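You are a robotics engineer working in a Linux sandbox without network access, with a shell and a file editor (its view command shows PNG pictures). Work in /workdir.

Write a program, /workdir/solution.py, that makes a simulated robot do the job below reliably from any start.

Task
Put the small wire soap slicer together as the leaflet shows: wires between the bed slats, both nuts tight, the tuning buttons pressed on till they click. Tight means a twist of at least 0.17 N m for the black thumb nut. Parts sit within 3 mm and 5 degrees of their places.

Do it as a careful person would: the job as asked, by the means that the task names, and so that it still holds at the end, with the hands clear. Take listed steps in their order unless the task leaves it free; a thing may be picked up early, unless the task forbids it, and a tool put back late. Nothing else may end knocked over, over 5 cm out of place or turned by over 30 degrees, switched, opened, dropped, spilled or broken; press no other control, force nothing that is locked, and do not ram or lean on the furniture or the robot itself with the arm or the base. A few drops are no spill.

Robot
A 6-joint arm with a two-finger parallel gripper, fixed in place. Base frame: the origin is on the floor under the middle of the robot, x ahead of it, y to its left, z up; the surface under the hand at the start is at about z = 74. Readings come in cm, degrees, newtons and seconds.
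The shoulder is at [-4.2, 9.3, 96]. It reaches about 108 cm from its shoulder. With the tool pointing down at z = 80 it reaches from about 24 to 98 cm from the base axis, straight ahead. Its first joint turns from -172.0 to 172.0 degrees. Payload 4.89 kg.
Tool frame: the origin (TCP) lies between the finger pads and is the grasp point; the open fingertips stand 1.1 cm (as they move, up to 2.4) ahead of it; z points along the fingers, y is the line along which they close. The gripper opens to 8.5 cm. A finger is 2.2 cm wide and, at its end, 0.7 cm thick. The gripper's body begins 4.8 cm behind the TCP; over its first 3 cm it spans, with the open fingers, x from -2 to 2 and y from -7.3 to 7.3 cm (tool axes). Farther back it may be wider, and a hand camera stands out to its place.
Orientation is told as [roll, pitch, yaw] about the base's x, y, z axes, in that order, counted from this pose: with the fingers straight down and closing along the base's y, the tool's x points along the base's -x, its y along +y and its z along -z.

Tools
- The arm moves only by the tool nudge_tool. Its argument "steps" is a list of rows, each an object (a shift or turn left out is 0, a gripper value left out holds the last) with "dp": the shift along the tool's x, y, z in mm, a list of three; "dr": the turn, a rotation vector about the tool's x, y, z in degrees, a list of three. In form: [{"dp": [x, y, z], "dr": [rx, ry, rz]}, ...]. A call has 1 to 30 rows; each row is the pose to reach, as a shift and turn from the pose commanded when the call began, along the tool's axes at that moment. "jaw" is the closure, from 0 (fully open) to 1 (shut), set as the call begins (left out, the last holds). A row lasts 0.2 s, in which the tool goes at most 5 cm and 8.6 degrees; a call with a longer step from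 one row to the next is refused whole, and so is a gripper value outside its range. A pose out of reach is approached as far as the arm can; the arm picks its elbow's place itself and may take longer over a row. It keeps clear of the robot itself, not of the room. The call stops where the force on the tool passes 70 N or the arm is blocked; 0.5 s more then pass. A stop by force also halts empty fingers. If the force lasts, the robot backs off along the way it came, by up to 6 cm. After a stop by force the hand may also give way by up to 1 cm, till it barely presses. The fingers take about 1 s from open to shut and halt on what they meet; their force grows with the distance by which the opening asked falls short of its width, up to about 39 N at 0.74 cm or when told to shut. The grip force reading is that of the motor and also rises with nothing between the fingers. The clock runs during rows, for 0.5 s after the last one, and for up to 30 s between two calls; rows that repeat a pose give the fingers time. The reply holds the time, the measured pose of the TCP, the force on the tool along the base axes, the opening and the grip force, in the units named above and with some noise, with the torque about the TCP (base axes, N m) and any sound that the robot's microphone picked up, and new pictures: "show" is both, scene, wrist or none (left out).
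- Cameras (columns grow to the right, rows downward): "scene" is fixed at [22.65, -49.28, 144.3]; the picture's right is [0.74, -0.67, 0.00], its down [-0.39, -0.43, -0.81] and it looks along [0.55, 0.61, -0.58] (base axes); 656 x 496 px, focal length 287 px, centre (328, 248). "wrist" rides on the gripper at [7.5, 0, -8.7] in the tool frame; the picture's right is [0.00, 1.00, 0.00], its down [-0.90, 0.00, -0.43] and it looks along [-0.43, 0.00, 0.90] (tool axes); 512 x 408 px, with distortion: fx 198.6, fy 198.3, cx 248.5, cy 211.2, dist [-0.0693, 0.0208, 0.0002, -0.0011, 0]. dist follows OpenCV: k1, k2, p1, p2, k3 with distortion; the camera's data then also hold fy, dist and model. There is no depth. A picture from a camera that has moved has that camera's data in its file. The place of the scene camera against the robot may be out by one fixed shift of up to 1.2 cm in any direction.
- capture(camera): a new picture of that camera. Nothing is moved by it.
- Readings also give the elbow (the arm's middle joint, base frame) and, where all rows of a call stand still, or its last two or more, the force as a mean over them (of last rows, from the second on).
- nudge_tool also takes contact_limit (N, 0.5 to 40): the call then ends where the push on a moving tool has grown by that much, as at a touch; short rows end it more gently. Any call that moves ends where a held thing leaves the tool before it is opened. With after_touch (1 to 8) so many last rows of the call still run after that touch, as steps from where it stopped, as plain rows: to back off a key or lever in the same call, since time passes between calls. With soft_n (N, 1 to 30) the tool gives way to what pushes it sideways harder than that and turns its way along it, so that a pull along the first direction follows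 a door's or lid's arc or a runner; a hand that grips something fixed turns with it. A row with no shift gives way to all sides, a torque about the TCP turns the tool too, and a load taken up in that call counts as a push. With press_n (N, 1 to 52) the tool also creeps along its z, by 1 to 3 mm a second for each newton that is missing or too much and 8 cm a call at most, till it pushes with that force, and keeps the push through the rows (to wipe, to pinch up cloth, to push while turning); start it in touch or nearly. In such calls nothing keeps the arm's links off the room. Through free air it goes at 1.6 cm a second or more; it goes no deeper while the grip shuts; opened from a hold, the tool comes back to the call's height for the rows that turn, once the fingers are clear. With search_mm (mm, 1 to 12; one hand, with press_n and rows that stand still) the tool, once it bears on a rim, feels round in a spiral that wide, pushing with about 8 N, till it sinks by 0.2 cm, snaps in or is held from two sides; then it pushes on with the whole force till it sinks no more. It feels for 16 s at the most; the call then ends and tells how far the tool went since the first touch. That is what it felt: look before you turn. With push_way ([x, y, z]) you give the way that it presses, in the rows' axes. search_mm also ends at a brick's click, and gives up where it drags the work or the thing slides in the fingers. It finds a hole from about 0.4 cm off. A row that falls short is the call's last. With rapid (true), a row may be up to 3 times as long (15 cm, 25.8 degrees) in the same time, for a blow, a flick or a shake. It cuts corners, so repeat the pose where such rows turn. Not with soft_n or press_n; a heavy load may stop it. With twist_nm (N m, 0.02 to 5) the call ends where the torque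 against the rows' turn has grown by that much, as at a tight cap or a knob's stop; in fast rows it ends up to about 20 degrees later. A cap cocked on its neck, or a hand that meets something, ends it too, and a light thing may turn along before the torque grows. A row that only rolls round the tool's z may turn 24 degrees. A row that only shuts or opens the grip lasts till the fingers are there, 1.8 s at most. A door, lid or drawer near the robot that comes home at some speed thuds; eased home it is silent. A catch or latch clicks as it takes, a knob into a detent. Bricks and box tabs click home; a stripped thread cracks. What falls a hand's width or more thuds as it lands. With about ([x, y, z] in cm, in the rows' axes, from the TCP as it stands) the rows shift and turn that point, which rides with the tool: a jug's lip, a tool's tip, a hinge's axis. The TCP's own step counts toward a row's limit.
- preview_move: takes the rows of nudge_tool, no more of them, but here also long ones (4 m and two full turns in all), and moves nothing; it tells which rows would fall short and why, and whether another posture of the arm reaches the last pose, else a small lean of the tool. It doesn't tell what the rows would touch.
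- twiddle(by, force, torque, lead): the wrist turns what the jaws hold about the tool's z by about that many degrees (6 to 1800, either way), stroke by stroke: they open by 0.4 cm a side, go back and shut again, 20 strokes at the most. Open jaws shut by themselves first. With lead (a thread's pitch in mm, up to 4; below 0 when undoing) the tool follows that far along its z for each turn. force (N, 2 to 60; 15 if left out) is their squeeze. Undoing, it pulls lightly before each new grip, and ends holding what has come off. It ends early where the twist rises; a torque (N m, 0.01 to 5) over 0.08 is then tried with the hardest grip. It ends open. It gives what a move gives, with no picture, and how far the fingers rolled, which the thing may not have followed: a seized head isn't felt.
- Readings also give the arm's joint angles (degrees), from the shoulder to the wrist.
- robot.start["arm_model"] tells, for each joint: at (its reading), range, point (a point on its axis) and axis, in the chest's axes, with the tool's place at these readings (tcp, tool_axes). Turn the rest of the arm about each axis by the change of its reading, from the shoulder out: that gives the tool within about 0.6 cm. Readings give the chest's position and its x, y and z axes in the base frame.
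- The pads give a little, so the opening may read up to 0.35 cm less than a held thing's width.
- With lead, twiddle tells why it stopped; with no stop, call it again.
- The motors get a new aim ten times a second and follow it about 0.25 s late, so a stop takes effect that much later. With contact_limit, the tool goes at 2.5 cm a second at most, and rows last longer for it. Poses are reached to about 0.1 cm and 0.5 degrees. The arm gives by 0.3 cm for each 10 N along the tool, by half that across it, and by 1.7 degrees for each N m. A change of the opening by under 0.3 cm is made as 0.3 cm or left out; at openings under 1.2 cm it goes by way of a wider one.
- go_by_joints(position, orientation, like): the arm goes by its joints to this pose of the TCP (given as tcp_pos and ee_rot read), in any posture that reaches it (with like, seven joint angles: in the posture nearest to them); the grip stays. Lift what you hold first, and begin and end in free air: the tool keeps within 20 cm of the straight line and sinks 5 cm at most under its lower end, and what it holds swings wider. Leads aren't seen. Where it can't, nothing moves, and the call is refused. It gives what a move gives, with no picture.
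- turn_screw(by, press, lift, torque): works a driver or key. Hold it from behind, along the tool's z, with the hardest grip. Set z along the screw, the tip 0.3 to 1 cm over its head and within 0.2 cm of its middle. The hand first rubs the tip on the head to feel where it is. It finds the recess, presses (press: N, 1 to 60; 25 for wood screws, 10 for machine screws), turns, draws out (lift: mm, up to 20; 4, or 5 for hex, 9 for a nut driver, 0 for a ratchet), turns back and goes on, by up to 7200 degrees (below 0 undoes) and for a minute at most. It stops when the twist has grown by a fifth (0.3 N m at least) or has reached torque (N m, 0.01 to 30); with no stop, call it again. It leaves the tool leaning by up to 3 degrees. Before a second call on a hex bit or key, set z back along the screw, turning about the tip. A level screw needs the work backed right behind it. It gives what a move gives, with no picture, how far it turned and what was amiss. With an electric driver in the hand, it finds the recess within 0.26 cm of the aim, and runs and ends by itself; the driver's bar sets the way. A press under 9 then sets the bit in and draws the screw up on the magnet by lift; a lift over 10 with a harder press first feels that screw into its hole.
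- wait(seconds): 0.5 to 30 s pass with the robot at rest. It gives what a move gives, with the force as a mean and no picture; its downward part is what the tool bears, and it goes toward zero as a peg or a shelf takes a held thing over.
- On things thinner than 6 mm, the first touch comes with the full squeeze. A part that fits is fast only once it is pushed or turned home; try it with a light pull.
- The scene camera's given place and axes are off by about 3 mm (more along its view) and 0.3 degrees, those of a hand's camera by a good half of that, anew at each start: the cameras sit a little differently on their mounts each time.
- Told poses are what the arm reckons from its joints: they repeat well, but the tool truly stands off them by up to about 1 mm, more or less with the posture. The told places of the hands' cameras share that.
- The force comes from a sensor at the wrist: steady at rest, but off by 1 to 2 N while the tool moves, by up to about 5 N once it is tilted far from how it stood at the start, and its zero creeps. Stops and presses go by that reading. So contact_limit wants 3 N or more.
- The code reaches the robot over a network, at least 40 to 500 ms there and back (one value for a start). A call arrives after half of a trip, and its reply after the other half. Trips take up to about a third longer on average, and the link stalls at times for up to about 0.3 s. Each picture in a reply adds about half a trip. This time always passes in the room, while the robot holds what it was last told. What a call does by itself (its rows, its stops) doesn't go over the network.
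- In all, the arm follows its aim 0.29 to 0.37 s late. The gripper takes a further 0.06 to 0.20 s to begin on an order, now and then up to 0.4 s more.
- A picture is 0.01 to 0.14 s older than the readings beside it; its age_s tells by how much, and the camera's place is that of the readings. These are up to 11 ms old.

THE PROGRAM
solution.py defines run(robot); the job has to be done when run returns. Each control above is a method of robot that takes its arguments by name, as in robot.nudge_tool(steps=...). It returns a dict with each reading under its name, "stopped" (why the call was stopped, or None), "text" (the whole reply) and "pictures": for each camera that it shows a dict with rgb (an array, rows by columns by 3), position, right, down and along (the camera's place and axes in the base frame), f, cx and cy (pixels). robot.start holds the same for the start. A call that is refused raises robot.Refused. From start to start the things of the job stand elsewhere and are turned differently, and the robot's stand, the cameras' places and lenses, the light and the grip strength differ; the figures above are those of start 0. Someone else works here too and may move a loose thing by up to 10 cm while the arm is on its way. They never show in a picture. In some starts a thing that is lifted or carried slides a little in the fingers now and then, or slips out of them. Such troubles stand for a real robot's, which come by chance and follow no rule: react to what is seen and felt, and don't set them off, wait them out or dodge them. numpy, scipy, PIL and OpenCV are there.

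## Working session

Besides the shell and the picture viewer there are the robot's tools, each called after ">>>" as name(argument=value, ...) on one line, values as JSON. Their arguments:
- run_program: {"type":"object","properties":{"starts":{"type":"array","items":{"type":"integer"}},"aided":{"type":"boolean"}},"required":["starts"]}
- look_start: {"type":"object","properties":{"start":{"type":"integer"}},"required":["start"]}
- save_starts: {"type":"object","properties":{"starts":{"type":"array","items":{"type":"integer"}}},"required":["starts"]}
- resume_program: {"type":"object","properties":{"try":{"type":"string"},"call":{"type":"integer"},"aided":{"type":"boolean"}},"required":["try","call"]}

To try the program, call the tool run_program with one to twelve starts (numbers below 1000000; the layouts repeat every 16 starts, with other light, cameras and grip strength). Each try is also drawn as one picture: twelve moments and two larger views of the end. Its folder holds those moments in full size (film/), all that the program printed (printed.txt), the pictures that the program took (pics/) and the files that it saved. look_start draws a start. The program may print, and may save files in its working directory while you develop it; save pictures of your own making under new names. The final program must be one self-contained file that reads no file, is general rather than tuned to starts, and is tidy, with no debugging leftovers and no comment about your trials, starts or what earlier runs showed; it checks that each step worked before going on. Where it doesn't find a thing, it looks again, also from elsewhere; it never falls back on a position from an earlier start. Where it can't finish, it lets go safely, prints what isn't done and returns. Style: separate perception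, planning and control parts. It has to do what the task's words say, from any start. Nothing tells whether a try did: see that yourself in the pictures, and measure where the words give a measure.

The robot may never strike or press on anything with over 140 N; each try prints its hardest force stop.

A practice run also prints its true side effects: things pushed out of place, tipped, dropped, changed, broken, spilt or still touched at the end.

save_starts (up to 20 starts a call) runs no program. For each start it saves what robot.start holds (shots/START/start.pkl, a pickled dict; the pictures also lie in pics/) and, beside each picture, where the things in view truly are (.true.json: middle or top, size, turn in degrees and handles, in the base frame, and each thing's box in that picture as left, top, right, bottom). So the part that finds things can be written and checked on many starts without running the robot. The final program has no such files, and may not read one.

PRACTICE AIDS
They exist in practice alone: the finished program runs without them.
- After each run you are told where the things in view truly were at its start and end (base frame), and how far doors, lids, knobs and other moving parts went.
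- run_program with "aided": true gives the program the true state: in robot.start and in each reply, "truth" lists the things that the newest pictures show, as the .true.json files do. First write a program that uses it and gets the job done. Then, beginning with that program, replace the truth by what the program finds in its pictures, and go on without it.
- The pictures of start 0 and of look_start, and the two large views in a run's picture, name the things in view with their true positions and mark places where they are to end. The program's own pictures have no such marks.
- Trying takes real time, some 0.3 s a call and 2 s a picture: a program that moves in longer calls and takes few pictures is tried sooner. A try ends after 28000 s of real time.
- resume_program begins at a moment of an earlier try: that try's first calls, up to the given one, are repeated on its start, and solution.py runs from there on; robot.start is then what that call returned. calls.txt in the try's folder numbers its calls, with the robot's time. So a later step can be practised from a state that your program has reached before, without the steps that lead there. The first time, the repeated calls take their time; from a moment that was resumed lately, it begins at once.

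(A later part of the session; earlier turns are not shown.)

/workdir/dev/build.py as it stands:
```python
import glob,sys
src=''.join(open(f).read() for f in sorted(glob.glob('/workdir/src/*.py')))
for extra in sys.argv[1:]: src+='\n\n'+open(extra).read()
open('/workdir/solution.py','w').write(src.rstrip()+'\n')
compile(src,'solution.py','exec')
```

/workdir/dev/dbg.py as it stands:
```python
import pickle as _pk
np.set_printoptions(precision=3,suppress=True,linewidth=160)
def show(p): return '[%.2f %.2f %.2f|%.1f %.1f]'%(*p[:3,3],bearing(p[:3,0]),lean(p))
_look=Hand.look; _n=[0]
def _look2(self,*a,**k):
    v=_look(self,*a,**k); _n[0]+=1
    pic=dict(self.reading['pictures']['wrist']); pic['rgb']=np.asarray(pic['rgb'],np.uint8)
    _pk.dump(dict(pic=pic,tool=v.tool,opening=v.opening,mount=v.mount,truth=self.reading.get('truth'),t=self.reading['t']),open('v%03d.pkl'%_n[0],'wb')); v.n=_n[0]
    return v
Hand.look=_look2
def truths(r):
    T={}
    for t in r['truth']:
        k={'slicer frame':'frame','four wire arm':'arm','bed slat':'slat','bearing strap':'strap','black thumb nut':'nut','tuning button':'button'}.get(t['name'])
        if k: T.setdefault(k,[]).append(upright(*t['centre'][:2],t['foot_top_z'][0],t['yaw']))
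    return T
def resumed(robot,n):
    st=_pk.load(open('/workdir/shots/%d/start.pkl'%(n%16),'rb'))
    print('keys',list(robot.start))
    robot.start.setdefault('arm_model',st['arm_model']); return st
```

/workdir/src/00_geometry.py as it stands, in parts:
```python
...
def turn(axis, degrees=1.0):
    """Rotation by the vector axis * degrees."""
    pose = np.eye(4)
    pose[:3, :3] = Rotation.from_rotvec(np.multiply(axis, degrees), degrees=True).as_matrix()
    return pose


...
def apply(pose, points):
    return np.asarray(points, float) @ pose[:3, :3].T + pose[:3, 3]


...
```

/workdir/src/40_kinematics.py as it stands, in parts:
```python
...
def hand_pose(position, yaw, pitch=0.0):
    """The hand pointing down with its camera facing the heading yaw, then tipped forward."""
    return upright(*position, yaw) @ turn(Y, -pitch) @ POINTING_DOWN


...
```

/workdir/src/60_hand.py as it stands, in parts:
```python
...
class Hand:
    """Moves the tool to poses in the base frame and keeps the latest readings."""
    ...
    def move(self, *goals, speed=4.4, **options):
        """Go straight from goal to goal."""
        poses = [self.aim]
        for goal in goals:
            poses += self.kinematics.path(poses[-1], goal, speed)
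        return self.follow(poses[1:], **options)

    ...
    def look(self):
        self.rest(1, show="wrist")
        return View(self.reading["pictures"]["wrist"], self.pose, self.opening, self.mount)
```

```bash
cd /workdir; cat dev/e5.py; echo ------; cat dev/e8.py; echo -----; cat dev/mont.py; python dev/layouts.py; ls runs/005_start11 runs/006_start21 runs/012_start11
```

```text
def run(robot):
    h=Hand(robot); K=h.kinematics
    F=upright(55.685,44.097,74.0,-46.2); h.mount=twisted(np.eye(4),np.array([-0.007,0.09,0.196,-0.152,-0.104,-0.122]))
    def err(tag): print(tag,show(h.pose),'F',h.force,'w',h.opening,h.reading['grasp_force'],'t',h.reading['t'],h.reading['stopped'],[l for l in h.reading['text'].split('\n') if 'sound' in l or 'hear' in l],[k for k in h.reading if k not in robot.start])
    h.look(); err('0')
    up=lambda p:shift(0,0,97-p[2,3])@p
    g=F@shift(RAIL_X,STUD_Y,STUD_Z)@hand_pose((0,0,2.7),90)
    st=h.move(up(h.aim),up(g),shift(0,0,1.5)@g,show='both'); err('m'); print(h.reading['text']); 
    for k in range(3):
        h.look(); print([t for t in h.reading['truth'] if 'nut' in t['name']])
------
def run(robot):
    h=Hand(robot); K=h.kinematics
    F=upright(55.685,44.097,74.0,-46.2); h.mount=twisted(np.eye(4),np.array([-0.007,0.09,0.196,-0.152,-0.104,-0.122]))
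    std=('t:','tcp_pos','ee_rot','ft_force','wrist_torque','width','grasp_force','joint angles','elbow','chest','joints allow','mean force')
    def err(tag): print(tag,'z %.2f'%(h.pose[2,3]-74),'F',h.force.round(1),'w',h.opening,'t',h.reading['t'],[l[:110] for l in h.reading['text'].split('\n') if not l.startswith(std)])
    A=F@shift(0,-1.7,2.6); fs=[s.moved(F) for s in SHAPES['frame']]; As=[s.moved(A) for s in SHAPES['arm']]
    up=lambda p:shift(0,0,94-p[2,3])@p
    h.rest(2,opening=3.2); h.move(shift(0,0,3)@h.aim); h.jump(shift(0,0,1)@h.aim)
    for k,xy in enumerate(((35.8,51.3),(31.4,54.6),(25.7,59.4))):
        B=upright(*xy,74.8,-37); G=hand_pose((0,0,2.7),0)
        h.move(up(h.aim),up(B@G),opening=3.2); h.move(shift(0,0,4)@B@G); v=h.look(); f=fit_part([v],SHAPES['button'],B); print('btn',show(f.pose),f.support); B=upright(*f.pose[:3,3],-37)
        h.move(B@G,speed=1.5); h.rest(2,opening=0); inhand=inverse(h.pose)@B
        seat=A@shift((k-1.5)*PITCH,-ARM_BAR_Y,TUNER_ZS[0]); g=seat@inverse(inhand)
        h.move(up(h.aim),up(g),shift(0,0,2.2)@g); v=h.look()
        f=fit_part([v],SHAPES['button'],v.tool@inhand,play=(.2,.05,.1,.3,2,.3)); print('inhand',twist_between(v.tool@inhand,f.pose).round(2),f.support,f.count); inhand=inverse(v.tool)@f.pose
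        f=fit_part([v],SHAPES['arm'],A,others=fs+[s.moved(f.pose) for s in SHAPES['button']]); print('arm',twist_between(A,f.pose).round(2),f.support,f.count)
        g=f.pose@inverse(A)@seat@inverse(inhand)
        st=h.follow([shift(0,0,1.8-.2*j)@g for j in range(0,12)],contact_limit=5); print('rel',twist_between(seat,h.pose@inhand).round(2)); err('touch')
        if k==0:
            for j in range(12): h.follow([shift(0,0,-.15)@h.aim]); err('%d'%j)
        elif k==1:
            h.rest(15,press_n=45); err('press')
        else:
            h.rest(3,opening=2.6); h.move(shift(0,0,3)@h.aim); h.rest(2,opening=0); h.follow([shift(0,0,-.2*j)@h.aim for j in range(1,16)],contact_limit=5); err('top'); h.rest(15,press_n=45); err('press')
        h.rest(2,opening=2.6 if k<2 else 0); h.move(shift(0,0,5)@h.aim); h.jump(hand_pose(h.pose[:3,3]+(0,0,1),-46)); h.look(); print([t['foot_top_z'] for t in h.reading['truth'] if 'button' in t['name']])
-----
import sys,cv2,numpy as np
def mont(files,out,cols=2,scale=2,crop=None,rot=False,gain=1.0):
    ims=[]
    for f in files:
        im=cv2.imread(f) if isinstance(f,str) else f
        if crop: im=im[crop[1]:crop[3],crop[0]:crop[2]]
        if rot: im=im[::-1,::-1]
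        im=np.clip(im.astype(float)*gain,0,255).astype(np.uint8)
        ims.append(cv2.resize(im,None,fx=scale,fy=scale,interpolation=cv2.INTER_CUBIC))
    h=max(i.shape[0] for i in ims); w=max(i.shape[1] for i in ims); rows=-(-len(ims)//cols)
    M=np.zeros((h*rows,w*cols,3),np.uint8)
    for i,im in enumerate(ims): M[(i//cols)*h:(i//cols)*h+im.shape[0],(i%cols)*w:(i%cols)*w+im.shape[1]]=im
    cv2.imwrite(out,M)
{'slicer frame': [23.0, 22.4, 5.6], 'four wire arm': [22.6, 18.0, 12.4], 'bed slat': [2.6, 11.1, 3.8], 'bearing strap': [1.6, 7.0, 0.9], 'tuning button': [1.8, 1.8, 1.5], 'black thumb nut': [2.5, 2.5, 1.5], 'slicer arm board': [24.0, 28.0, 0.8], 'slicer parts board': [24.0, 28.0, 0.8]}
runs/005_start11:
a_front.pkl
a_front.png
a_side.pkl
a_side.png
a_top.pkl
a_top.png
a_tuner.pkl
a_tuner.png
button.pkl
button.png
calls.txt
f_blkL_in.pkl
f_blkL_in.png
f_blkL_top.pkl
f_blkL_top.png
f_blkR_in.pkl
f_blkR_in.png
f_blkR_top.pkl
f_blkR_top.png
f_pad.pkl
f_pad.png
f_pinsL.pkl
f_pinsL.png
f_pinsR.pkl
f_pinsR.png
f_top.pkl
f_top.png
film
film.png
nut.pkl
nut.png
pics
printed.txt
s_side.pkl
s_side.png
s_top.pkl
s_top.png
solution.py
strap0.pkl
strap0.png
strap1.pkl
strap1.png

runs/006_start21:
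A0.pkl
A0.png
A1.pkl
A1.png
A2.pkl
A2.png
A3.pkl
A3.png
a_side.pkl
a_side.png
a_side2.pkl
a_side2.png
a_stub.pkl
a_stub.png
a_tun.pkl
a_tun.png
c0.pkl
c0.png
c1.pkl
c1.png
c2.pkl
c2.png
c3.pkl
c3.png
c4.pkl
c4.png
c5.pkl
c5.png
c6.pkl
c6.png
c7.pkl
c7.png
c8.pkl
c8.png
calls.txt
film
film.png
g0.pkl
g0.png
g1.pkl
g1.png
j0.pkl
j0.png
j1.pkl
j1.png
j2.pkl
j2.png
j3.pkl
j3.png
j4.pkl
j4.png
j5.pkl
j5.png
j6.pkl
j6.png
pics
printed.txt
s0.pkl
s0.png
s1.pkl
s1.png
s2.pkl
s2.png
s3.pkl
s3.png
solution.py

runs/012_start11:
calls.txt
film
film.png
pics
printed.txt
solution.py
state.pkl
v001.pkl
v002.pkl
v003.pkl
v004.pkl
v005.pkl
v006.pkl
v007.pkl
v008.pkl
v009.pkl
v010.pkl
v011.pkl
v012.pkl
v013.pkl
v014.pkl
v015.pkl
v016.pkl
v017.pkl
v018.pkl
v019.pkl
v020.pkl
```

View /workdir/pics/a.png

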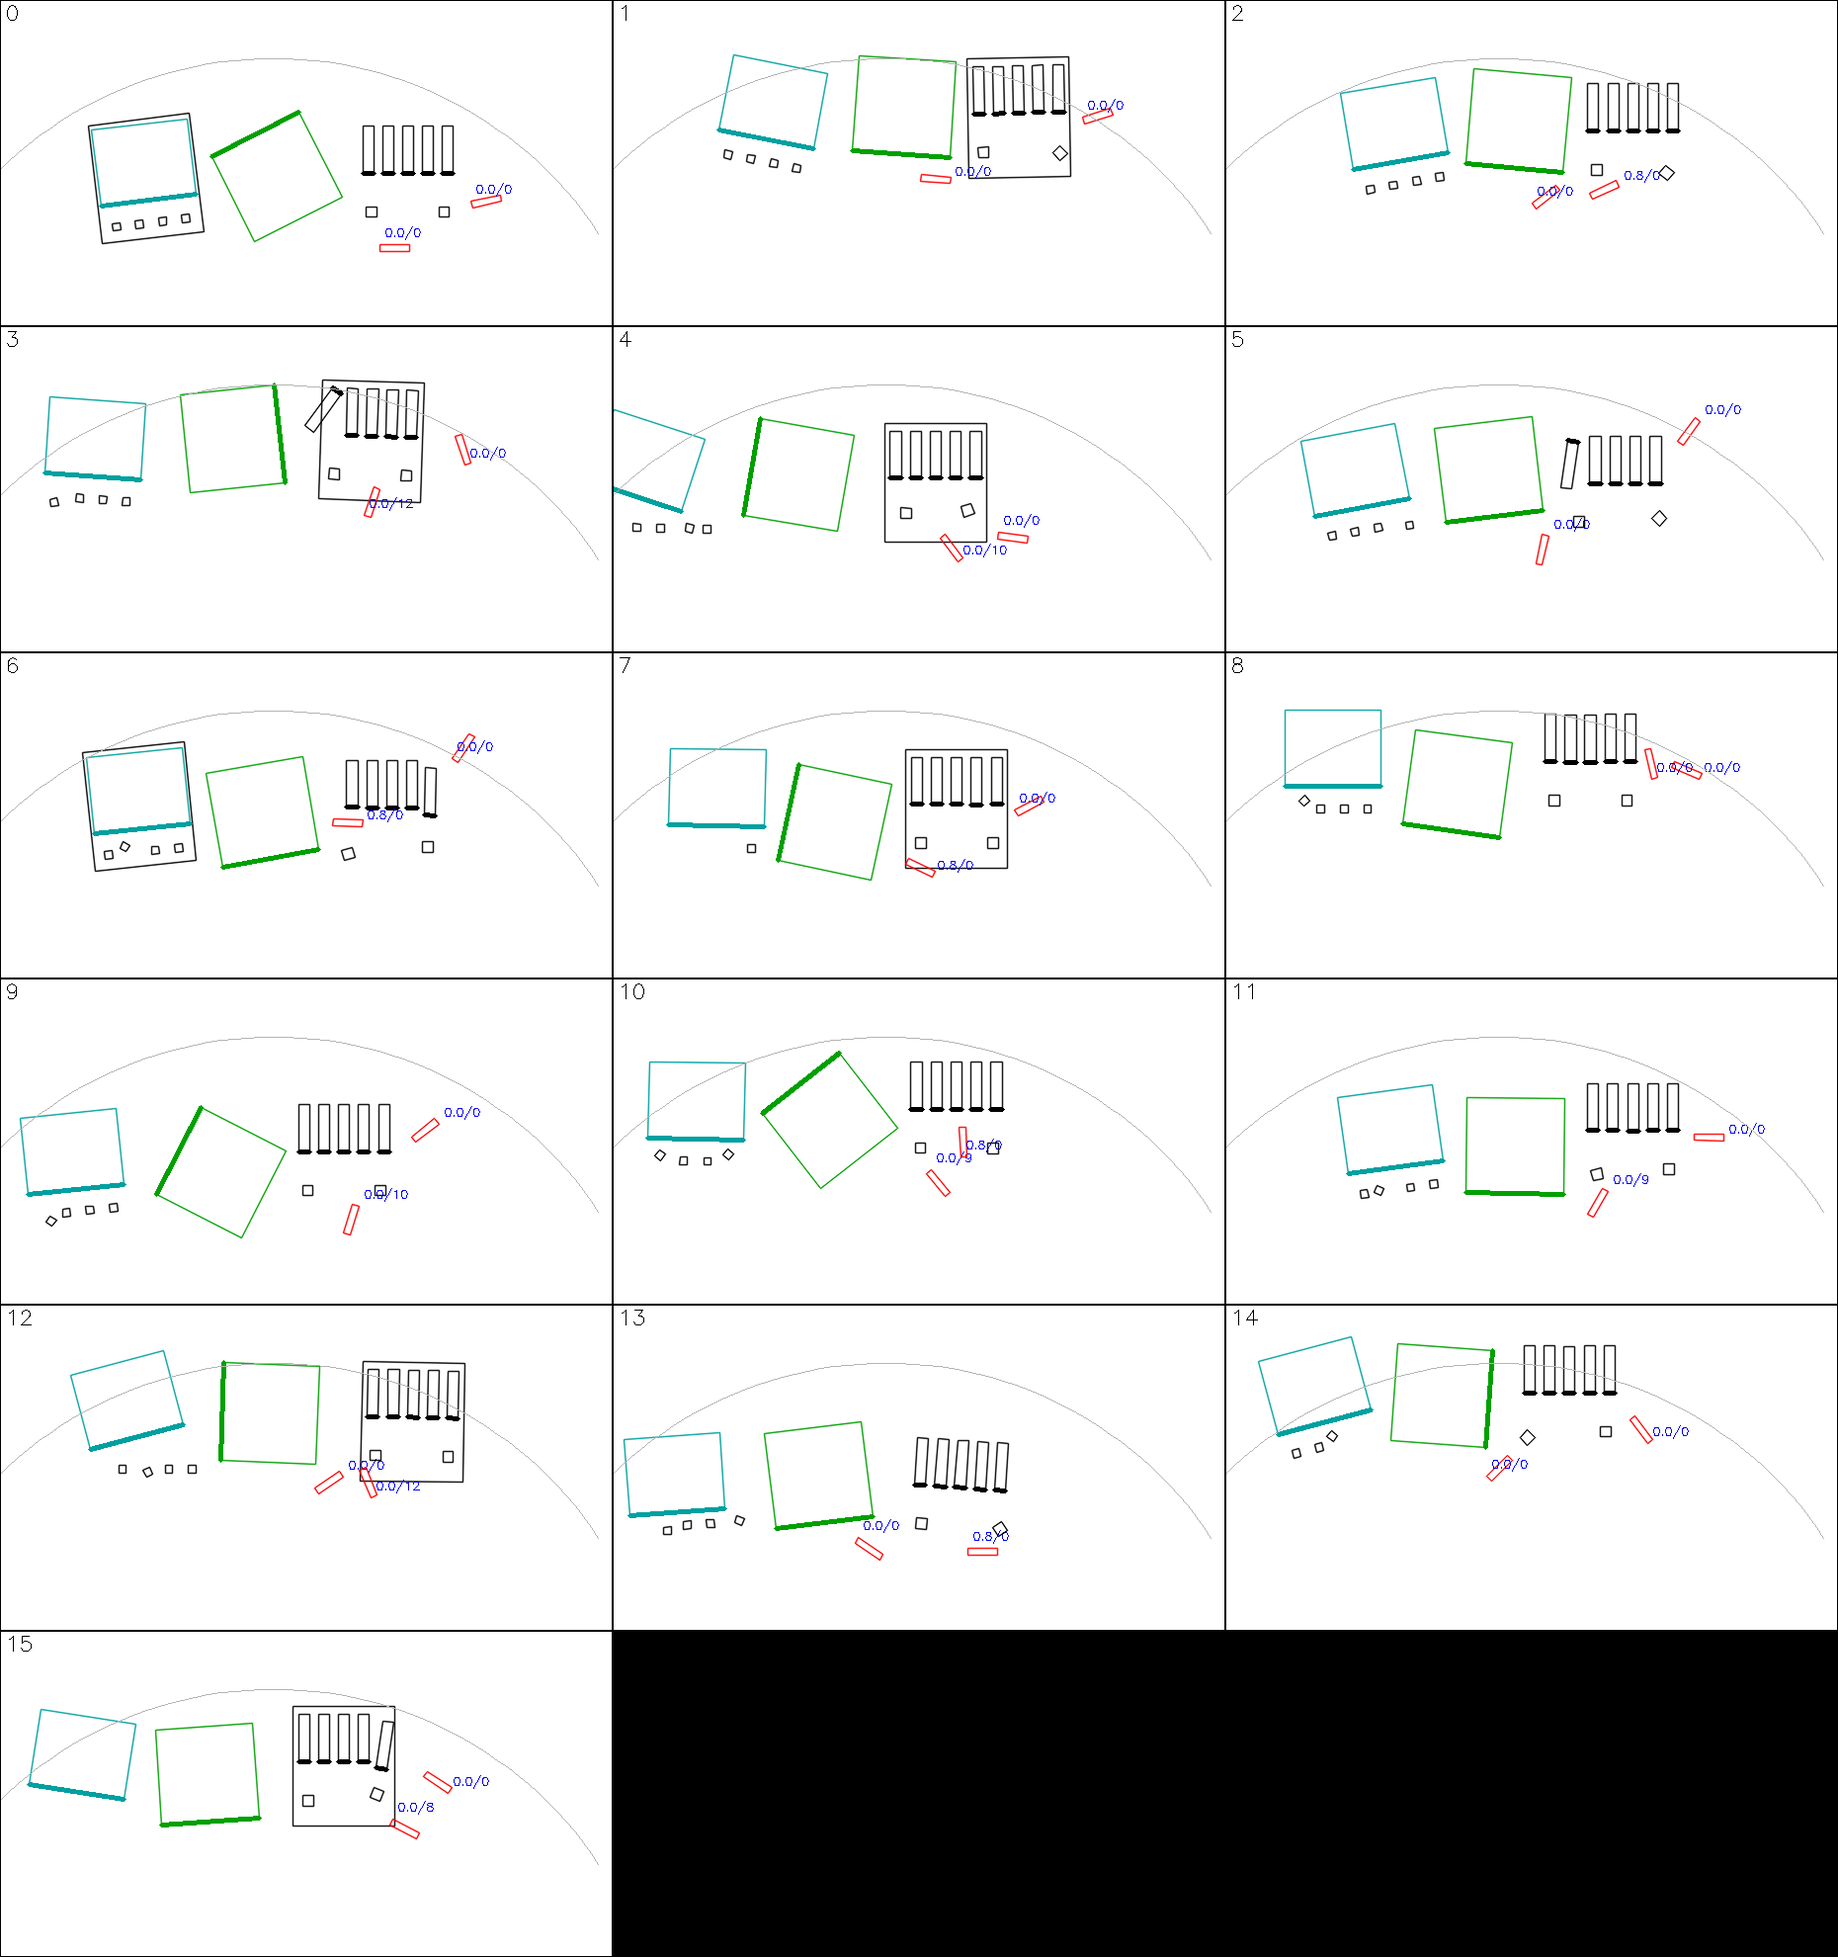

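View /workdir/start0/pics/000_scene.png

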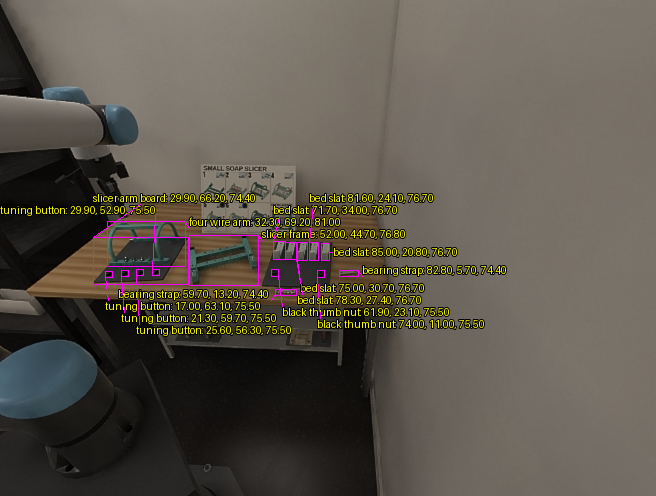

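View /workdir/start0/pics/000_wrist.png

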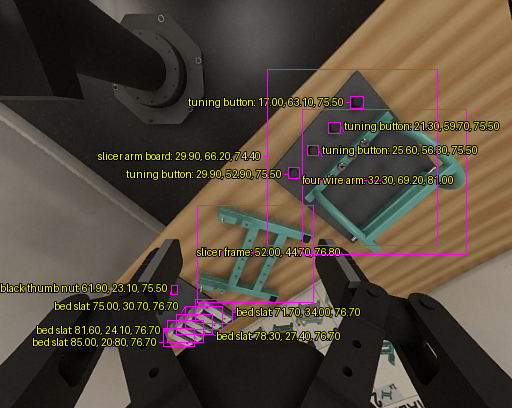

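```bash
cd /workdir; cat > dev/e9.py <<'EOF'
def run(robot):
    h=Hand(robot); K=h.kinematics
    for a in (82,64,46,28,10):
        p=K.base*(1,1,0)+apply(turn(Z,a),(74,0,104))
        h.move(hand_pose(p,a),opening=0.0); v=h.look()
    print('t',h.reading['t'])
EOF
python dev/build.py dev/dbg.py dev/e9.py
```

```text
(no output)
```

>>> run_program(starts=[16,17,18,19,20,21,22,23], aided=true)

```text
start 16: the program ran to its end; ended at 17 s after 10 calls; force stops 0; side effects: none; picture: runs/019_start16/film.png
truly, at the start (base frame, cm): slicer frame middle [52.0, 44.7, 76.8], turned 162.0 degrees; four wire arm middle [32.3, 69.2, 81.0], turned -38.0 degrees; bed slat middle [71.7, 34.0, 76.7], turned -45.0 degrees; bed slat middle [75.0, 30.7, 76.7], turned -45.0 degrees; bed slat middle [78.3, 27.4, 76.7], turned -45.0 degrees; bed slat middle [81.6, 24.1, 76.7], turned -45.0 degrees; bed slat middle [85.0, 20.8, 76.7], turned -45.0 degrees; bearing strap middle [82.8, 5.7, 74.4], turned -122.0 degrees; bearing strap middle [59.7, 13.2, 74.4], turned -135.0 degrees; tuning button middle [17.0, 63.1, 75.5], turned -38.0 degrees; tuning button middle [21.3, 59.7, 75.5], turned -38.0 degrees; tuning button middle [25.6, 56.3, 75.5], turned -38.0 degrees; tuning button middle [29.9, 52.9, 75.5], turned -38.0 degrees; black thumb nut middle [61.9, 23.1, 75.5], turned -45.0 degrees; black thumb nut middle [74.0, 11.0, 75.5], turned -45.0 degrees; slicer arm board middle [29.9, 66.2, 74.4], turned -38.0 degrees
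truly, at the end (base frame, cm): slicer frame middle [52.0, 44.7, 76.8], turned 162.0 degrees; four wire arm middle [32.3, 69.2, 81.0], turned -38.0 degrees; bed slat middle [71.7, 34.0, 76.7], turned -45.0 degrees; bed slat middle [75.0, 30.7, 76.7], turned -45.0 degrees; bed slat middle [78.3, 27.4, 76.7], turned -45.0 degrees; bed slat middle [81.6, 24.1, 76.7], turned -45.0 degrees; bed slat middle [85.0, 20.8, 76.7], turned -45.0 degrees; bearing strap middle [82.8, 5.7, 74.4], turned -122.0 degrees; bearing strap middle [59.7, 13.2, 74.4], turned -135.0 degrees; black thumb nut middle [61.9, 23.1, 75.5], turned -45.0 degrees; black thumb nut middle [74.0, 11.0, 75.5], turned -45.0 degrees; slicer parts board middle [73.6, 22.7, 74.4], turned -45.0 degrees
t 16.6

start 17: the program ran to its end; ended at 23 s after 10 calls; force stops 0; side effects: none; picture: runs/019_start17/film.png
truly, at the start (base frame, cm): slicer frame middle [66.2, 53.9, 76.8], turned -49.0 degrees; four wire arm middle [45.3, 76.5, 81.0], turned -56.0 degrees; bed slat middle [81.2, 44.3, 76.7], turned -44.0 degrees; bed slat middle [84.6, 41.0, 76.7], turned -44.0 degrees; bed slat middle [88.0, 37.8, 76.7], turned -44.0 degrees; bed slat middle [91.4, 34.5, 76.7], turned -44.0 degrees; bed slat middle [94.8, 31.3, 76.7], turned -44.0 degrees; bearing strap middle [59.3, 36.6, 74.4], turned 41.0 degrees; bearing strap middle [96.7, 20.2, 74.4], turned -118.0 degrees; tuning button middle [28.8, 75.3, 75.5], turned -56.0 degrees; tuning button middle [31.9, 70.7, 75.5], turned -56.0 degrees; tuning button middle [35.0, 66.2, 75.5], turned -56.0 degrees; tuning button middle [38.1, 61.6, 75.5], turned -56.0 degrees; black thumb nut middle [71.7, 33.1, 75.5], turned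 -44.0 degrees; black thumb nut middle [84.3, 20.2, 75.5], turned -93.0 degrees
truly, at the end (base frame, cm): slicer frame middle [66.2, 53.9, 76.8], turned -49.0 degrees; four wire arm middle [45.3, 76.5, 81.0], turned -56.0 degrees; bed slat middle [81.2, 44.3, 76.7], turned -44.0 degrees; bed slat middle [84.6, 41.0, 76.7], turned -44.0 degrees; bed slat middle [88.0, 37.8, 76.7], turned -44.0 degrees; bed slat middle [91.4, 34.5, 76.7], turned -44.0 degrees; bed slat middle [94.8, 31.3, 76.7], turned -44.0 degrees; bearing strap middle [59.3, 36.6, 74.4], turned 41.0 degrees; bearing strap middle [96.7, 20.2, 74.4], turned -118.0 degrees; tuning button middle [28.8, 75.3, 75.5], turned -56.0 degrees; tuning button middle [31.9, 70.7, 75.5], turned -56.0 degrees; tuning button middle [35.0, 66.2, 75.5], turned -56.0 degrees; tuning button middle [38.1, 61.6, 75.5], turned -56.0 degrees; black thumb nut middle [71.7, 33.1, 75.5], turned -44.0 degrees; black thumb nut middle [84.3, 20.2, 75.5], turned -93.0 degrees; slicer parts board middle [83.4, 33.0, 74.4], turned -44.0 degrees
t 22.3

start 18: the program ran to its end; ended at 23 s after 10 calls; force stops 0; side effects: none; picture: runs/019_start18/film.png
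truly, at the start (base frame, cm): slicer frame middle [64.1, 51.3, 76.8], turned -50.0 degrees; four wire arm middle [43.0, 71.6, 81.0], turned -35.0 degrees; bed slat middle [78.7, 41.1, 76.7], turned -45.0 degrees; bed slat middle [82.1, 37.8, 76.7], turned -45.0 degrees; bed slat middle [85.4, 34.5, 76.7], turned -45.0 degrees; bed slat middle [88.7, 31.1, 76.7], turned -45.0 degrees; bed slat middle [92.0, 27.8, 76.7], turned -45.0 degrees; bearing strap middle [66.8, 25.5, 75.2], turned 70.0 degrees; bearing strap middle [56.0, 34.1, 74.4], turned -97.0 degrees; tuning button middle [28.0, 64.5, 75.5], turned -35.0 degrees; tuning button middle [32.5, 61.4, 75.5], turned -35.0 degrees; tuning button middle [41.6, 55.1, 75.5], turned -35.0 degrees; black thumb nut middle [69.0, 30.1, 75.5], turned -45.0 degrees; black thumb nut middle [80.0, 18.0, 75.5], turned -83.0 degrees; slicer arm board middle [40.8, 68.5, 74.4], turned -35.0 degrees
truly, at the end (base frame, cm): slicer frame middle [64.1, 51.3, 76.8], turned -50.0 degrees; four wire arm middle [43.0, 71.6, 81.0], turned -35.0 degrees; bed slat middle [78.7, 41.1, 76.7], turned -45.0 degrees; bed slat middle [82.1, 37.8, 76.7], turned -45.0 degrees; bed slat middle [85.4, 34.5, 76.7], turned -45.0 degrees; bed slat middle [88.7, 31.1, 76.7], turned -45.0 degrees; bed slat middle [92.0, 27.8, 76.7], turned -45.0 degrees; bearing strap middle [66.8, 25.5, 75.2], turned 70.0 degrees; bearing strap middle [56.0, 34.1, 74.4], turned -97.0 degrees; black thumb nut middle [69.0, 30.1, 75.5], turned -45.0 degrees; black thumb nut middle [80.0, 18.0, 75.5], turned -83.0 degrees; slicer parts board middle [80.7, 29.8, 74.4], turned -45.0 degrees
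t 22.5

start 19: the program ran to its end; ended at 17 s after 10 calls; force stops 0; side effects: none; picture: runs/019_start19/film.png
truly, at the start (base frame, cm): slicer frame middle [55.3, 62.8, 76.8], turned 51.0 degrees; four wire arm middle [32.5, 85.7, 81.0], turned -49.0 degrees; bed slat middle [75.2, 52.5, 76.7], turned 99.0 degrees; bed slat middle [79.7, 47.3, 76.7], turned -47.0 degrees; bed slat middle [82.9, 43.9, 76.7], turned -47.0 degrees; bed slat middle [86.1, 40.5, 76.7], turned -47.0 degrees; bed slat middle [89.3, 37.1, 76.7], turned -47.0 degrees; bearing strap middle [91.9, 22.6, 74.4], turned -27.0 degrees; bearing strap middle [68.0, 28.9, 75.2], turned -63.0 degrees; tuning button middle [15.1, 81.9, 75.5], turned -33.0 degrees; tuning button middle [20.0, 78.3, 75.5], turned -49.0 degrees; tuning button middle [23.6, 74.2, 75.5], turned -49.0 degrees; tuning button middle [27.2, 70.0, 75.5], turned -49.0 degrees; black thumb nut middle [66.4, 40.0, 75.5], turned -47.0 degrees; black thumb nut middle [78.1, 27.7, 75.5], turned -47.0 degrees
truly, at the end (base frame, cm): slicer frame middle [55.3, 62.8, 76.8], turned 51.0 degrees; four wire arm middle [32.5, 85.7, 81.0], turned -49.0 degrees; bed slat middle [75.2, 52.5, 76.7], turned 99.0 degrees; bed slat middle [79.7, 47.3, 76.7], turned -47.0 degrees; bed slat middle [82.9, 43.9, 76.7], turned -47.0 degrees; bed slat middle [86.1, 40.5, 76.7], turned -47.0 degrees; bed slat middle [89.3, 37.1, 76.7], turned -47.0 degrees; bearing strap middle [91.9, 22.6, 74.4], turned -27.0 degrees; bearing strap middle [68.0, 28.9, 75.2], turned -63.0 degrees; black thumb nut middle [66.4, 40.0, 75.5], turned -47.0 degrees; black thumb nut middle [78.1, 27.7, 75.5], turned -47.0 degrees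; slicer parts board middle [78.1, 39.3, 74.4], turned -47.0 degrees
t 17.2

start 20: the program ran to its end; ended at 22 s after 10 calls; force stops 0; side effects: none; picture: runs/019_start20/film.png
truly, at the start (base frame, cm): slicer frame middle [41.6, 64.4, 76.8], turned -145.0 degrees; four wire arm middle [18.8, 92.0, 81.0], turned -63.0 degrees; bed slat middle [61.1, 51.7, 76.7], turned -45.0 degrees; bed slat middle [64.4, 48.4, 76.7], turned -45.0 degrees; bed slat middle [67.7, 45.1, 76.7], turned -45.0 degrees; bed slat middle [71.0, 41.8, 76.7], turned -45.0 degrees; bed slat middle [74.4, 38.4, 76.7], turned -45.0 degrees; bearing strap middle [54.8, 26.8, 75.0], turned -8.0 degrees; bearing strap middle [66.7, 18.4, 74.4], turned -142.0 degrees; tuning button middle [5.9, 82.6, 75.5], turned -46.0 degrees; tuning button middle [9.7, 78.6, 75.5], turned -46.0 degrees; tuning button middle [14.5, 73.8, 75.5], turned 123.0 degrees; tuning button middle [17.3, 70.7, 75.5], turned -46.0 degrees; black thumb nut middle [53.1, 40.2, 75.5], turned 44.0 degrees; black thumb nut middle [63.8, 30.5, 75.5], turned -117.0 degrees; slicer arm board middle [19.2, 83.9, 74.4], turned -46.0 degrees
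truly, at the end (base frame, cm): slicer frame middle [41.6, 64.4, 76.8], turned -145.0 degrees; four wire arm middle [18.8, 92.0, 81.0], turned -63.0 degrees; bed slat middle [61.1, 51.7, 76.7], turned -45.0 degrees; bed slat middle [64.4, 48.4, 76.7], turned -45.0 degrees; bed slat middle [67.7, 45.1, 76.7], turned -45.0 degrees; bed slat middle [71.0, 41.8, 76.7], turned -45.0 degrees; bed slat middle [74.4, 38.4, 76.7], turned -45.0 degrees; bearing strap middle [54.8, 26.8, 75.0], turned -8.0 degrees; bearing strap middle [66.7, 18.4, 74.4], turned -142.0 degrees; tuning button middle [5.9, 82.6, 75.5], turned -46.0 degrees; tuning button middle [9.7, 78.6, 75.5], turned -46.0 degrees; tuning button middle [14.5, 73.8, 75.5], turned 123.0 degrees; tuning button middle [17.3, 70.7, 75.5], turned -46.0 degrees; black thumb nut middle [53.1, 40.2, 75.5], turned 44.0 degrees; black thumb nut middle [63.8, 30.5, 75.5], turned -117.0 degrees; slicer parts board middle [63.0, 40.4, 74.4], turned -45.0 degrees
t 21.2

start 21: the program ran to its end; ended at 17 s after 10 calls; force stops 0; side effects: none; picture: runs/019_start21/film.png
truly, at the start (base frame, cm): slicer frame middle [55.4, 52.5, 76.8], turned -38.0 degrees; four wire arm middle [33.0, 74.7, 81.0], turned -34.0 degrees; bed slat middle [69.6, 39.8, 76.7], turned 126.0 degrees; bed slat middle [74.7, 36.4, 76.7], turned -45.0 degrees; bed slat middle [78.0, 33.0, 76.7], turned -45.0 degrees; bed slat middle [81.4, 29.7, 76.7], turned -45.0 degrees; bed slat middle [84.7, 26.3, 76.7], turned -45.0 degrees; bearing strap middle [95.0, 25.5, 74.4], turned 99.0 degrees; bearing strap middle [50.9, 30.2, 74.4], turned 122.0 degrees; tuning button middle [18.2, 67.5, 75.5], turned -34.0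 degrees; tuning button middle [22.7, 64.4, 75.5], turned -34.0 degrees; tuning button middle [27.3, 61.3, 75.5], turned -34.0 degrees; tuning button middle [32.9, 56.4, 75.5], turned -126.0 degrees; black thumb nut middle [61.7, 28.8, 75.5], turned -45.0 degrees; black thumb nut middle [75.6, 16.0, 75.5], turned 0.0 degrees
truly, at the end (base frame, cm): slicer frame middle [55.4, 52.5, 76.8], turned -38.0 degrees; four wire arm middle [33.0, 74.7, 81.0], turned -34.0 degrees; bed slat middle [69.6, 39.8, 76.7], turned 126.0 degrees; bed slat middle [74.7, 36.4, 76.7], turned -45.0 degrees; bed slat middle [78.0, 33.0, 76.7], turned -45.0 degrees; bed slat middle [81.4, 29.7, 76.7], turned -45.0 degrees; bed slat middle [84.7, 26.3, 76.7], turned -45.0 degrees; bearing strap middle [95.0, 25.5, 74.4], turned 99.0 degrees; bearing strap middle [50.9, 30.2, 74.4], turned 122.0 degrees; black thumb nut middle [61.7, 28.8, 75.5], turned -45.0 degrees; black thumb nut middle [75.6, 16.0, 75.5], turned 0.0 degrees; slicer parts board middle [73.3, 28.4, 74.4], turned -45.0 degrees
t 17.4

start 22: the program ran to its end; ended at 19 s after 10 calls; force stops 0; side effects: none; picture: runs/019_start22/film.png
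truly, at the start (base frame, cm): slicer frame middle [52.6, 50.0, 76.8], turned -35.0 degrees; four wire arm middle [35.3, 74.2, 81.0], turned -39.0 degrees; bed slat middle [72.1, 39.7, 76.7], turned -45.0 degrees; bed slat middle [75.3, 36.4, 76.7], turned -45.0 degrees; bed slat middle [78.6, 33.0, 76.7], turned -45.0 degrees; bed slat middle [81.9, 29.7, 76.7], turned -45.0 degrees; bed slat middle [83.8, 25.5, 76.7], turned -47.0 degrees; bearing strap middle [96.6, 27.2, 74.4], turned -78.0 degrees; bearing strap middle [64.8, 33.9, 75.2], turned 43.0 degrees; tuning button middle [19.8, 68.4, 75.5], turned -39.0 degrees; tuning button middle [23.7, 67.1, 75.5], turned 107.0 degrees; tuning button middle [28.3, 61.4, 75.5], turned -39.0 degrees; tuning button middle [32.6, 57.9, 75.5], turned -39.0 degrees; black thumb nut middle [59.8, 28.7, 75.5], turned -30.0 degrees; black thumb nut middle [74.2, 16.7, 75.5], turned -45.0 degrees; slicer arm board middle [32.8, 71.3, 74.4], turned -39.0 degrees
truly, at the end (base frame, cm): slicer frame middle [52.6, 50.0, 76.8], turned -35.0 degrees; four wire arm middle [35.3, 74.2, 81.0], turned -39.0 degrees; bed slat middle [72.1, 39.7, 76.7], turned -45.0 degrees; bed slat middle [75.3, 36.4, 76.7], turned -45.0 degrees; bed slat middle [78.6, 33.0, 76.7], turned -45.0 degrees; bed slat middle [81.9, 29.7, 76.7], turned -45.0 degrees; bed slat middle [83.8, 25.5, 76.7], turned -47.0 degrees; bearing strap middle [96.6, 27.2, 74.4], turned -78.0 degrees; bearing strap middle [64.8, 33.9, 75.2], turned 43.0 degrees; black thumb nut middle [59.8, 28.7, 75.5], turned -30.0 degrees; black thumb nut middle [74.2, 16.7, 75.5], turned -45.0 degrees; slicer parts board middle [73.9, 28.3, 74.4], turned -45.0 degrees
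t 18.9

start 23: the program ran to its end; ended at 18 s after 10 calls; force stops 0; side effects: none; picture: runs/019_start23/film.png
truly, at the start (base frame, cm): slicer frame middle [44.1, 55.0, 76.8], turned -147.0 degrees; four wire arm middle [30.4, 80.3, 81.0], turned -46.0 degrees; bed slat middle [64.6, 48.2, 76.7], turned -45.0 degrees; bed slat middle [67.9, 44.9, 76.7], turned -45.0 degrees; bed slat middle [71.2, 41.5, 76.7], turned -45.0 degrees; bed slat middle [74.6, 38.2, 76.7], turned -45.0 degrees; bed slat middle [77.9, 34.9, 76.7], turned -45.0 degrees; bearing strap middle [79.2, 25.3, 74.4], turned -108.0 degrees; bearing strap middle [50.8, 33.1, 75.2], turned 19.0 degrees; tuning button middle [14.4, 76.3, 75.5], turned -46.0 degrees; tuning button middle [18.2, 72.3, 75.5], turned -46.0 degrees; tuning button middle [22.0, 68.4, 75.5], turned -46.0 degrees; tuning button middle [25.8, 64.4, 75.5], turned -46.0 degrees; black thumb nut middle [54.9, 37.2, 75.5], turned -45.0 degrees; black thumb nut middle [66.9, 25.2, 75.5], turned -45.0 degrees; slicer parts board middle [66.5, 36.8, 74.4], turned -45.0 degrees
truly, at the end (base frame, cm): slicer frame middle [44.1, 55.0, 76.8], turned -147.0 degrees; four wire arm middle [30.4, 80.3, 81.0], turned -46.0 degrees; bed slat middle [64.6, 48.2, 76.7], turned -45.0 degrees; bed slat middle [67.9, 44.9, 76.7], turned -45.0 degrees; bed slat middle [71.2, 41.5, 76.7], turned -45.0 degrees; bed slat middle [74.6, 38.2, 76.7], turned -45.0 degrees; bed slat middle [77.9, 34.9, 76.7], turned -45.0 degrees; bearing strap middle [79.2, 25.3, 74.4], turned -108.0 degrees; bearing strap middle [50.8, 33.1, 75.2], turned 19.0 degrees; tuning button middle [14.4, 76.3, 75.5], turned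 -46.0 degrees; tuning button middle [18.2, 72.3, 75.5], turned -46.0 degrees; tuning button middle [22.0, 68.4, 75.5], turned -46.0 degrees; tuning button middle [25.8, 64.4, 75.5], turned -46.0 degrees; black thumb nut middle [54.9, 37.2, 75.5], turned -45.0 degrees; black thumb nut middle [66.9, 25.2, 75.5], turned -45.0 degrees; slicer parts board middle [66.5, 36.8, 74.4], turned -45.0 degrees
t 18.3
```

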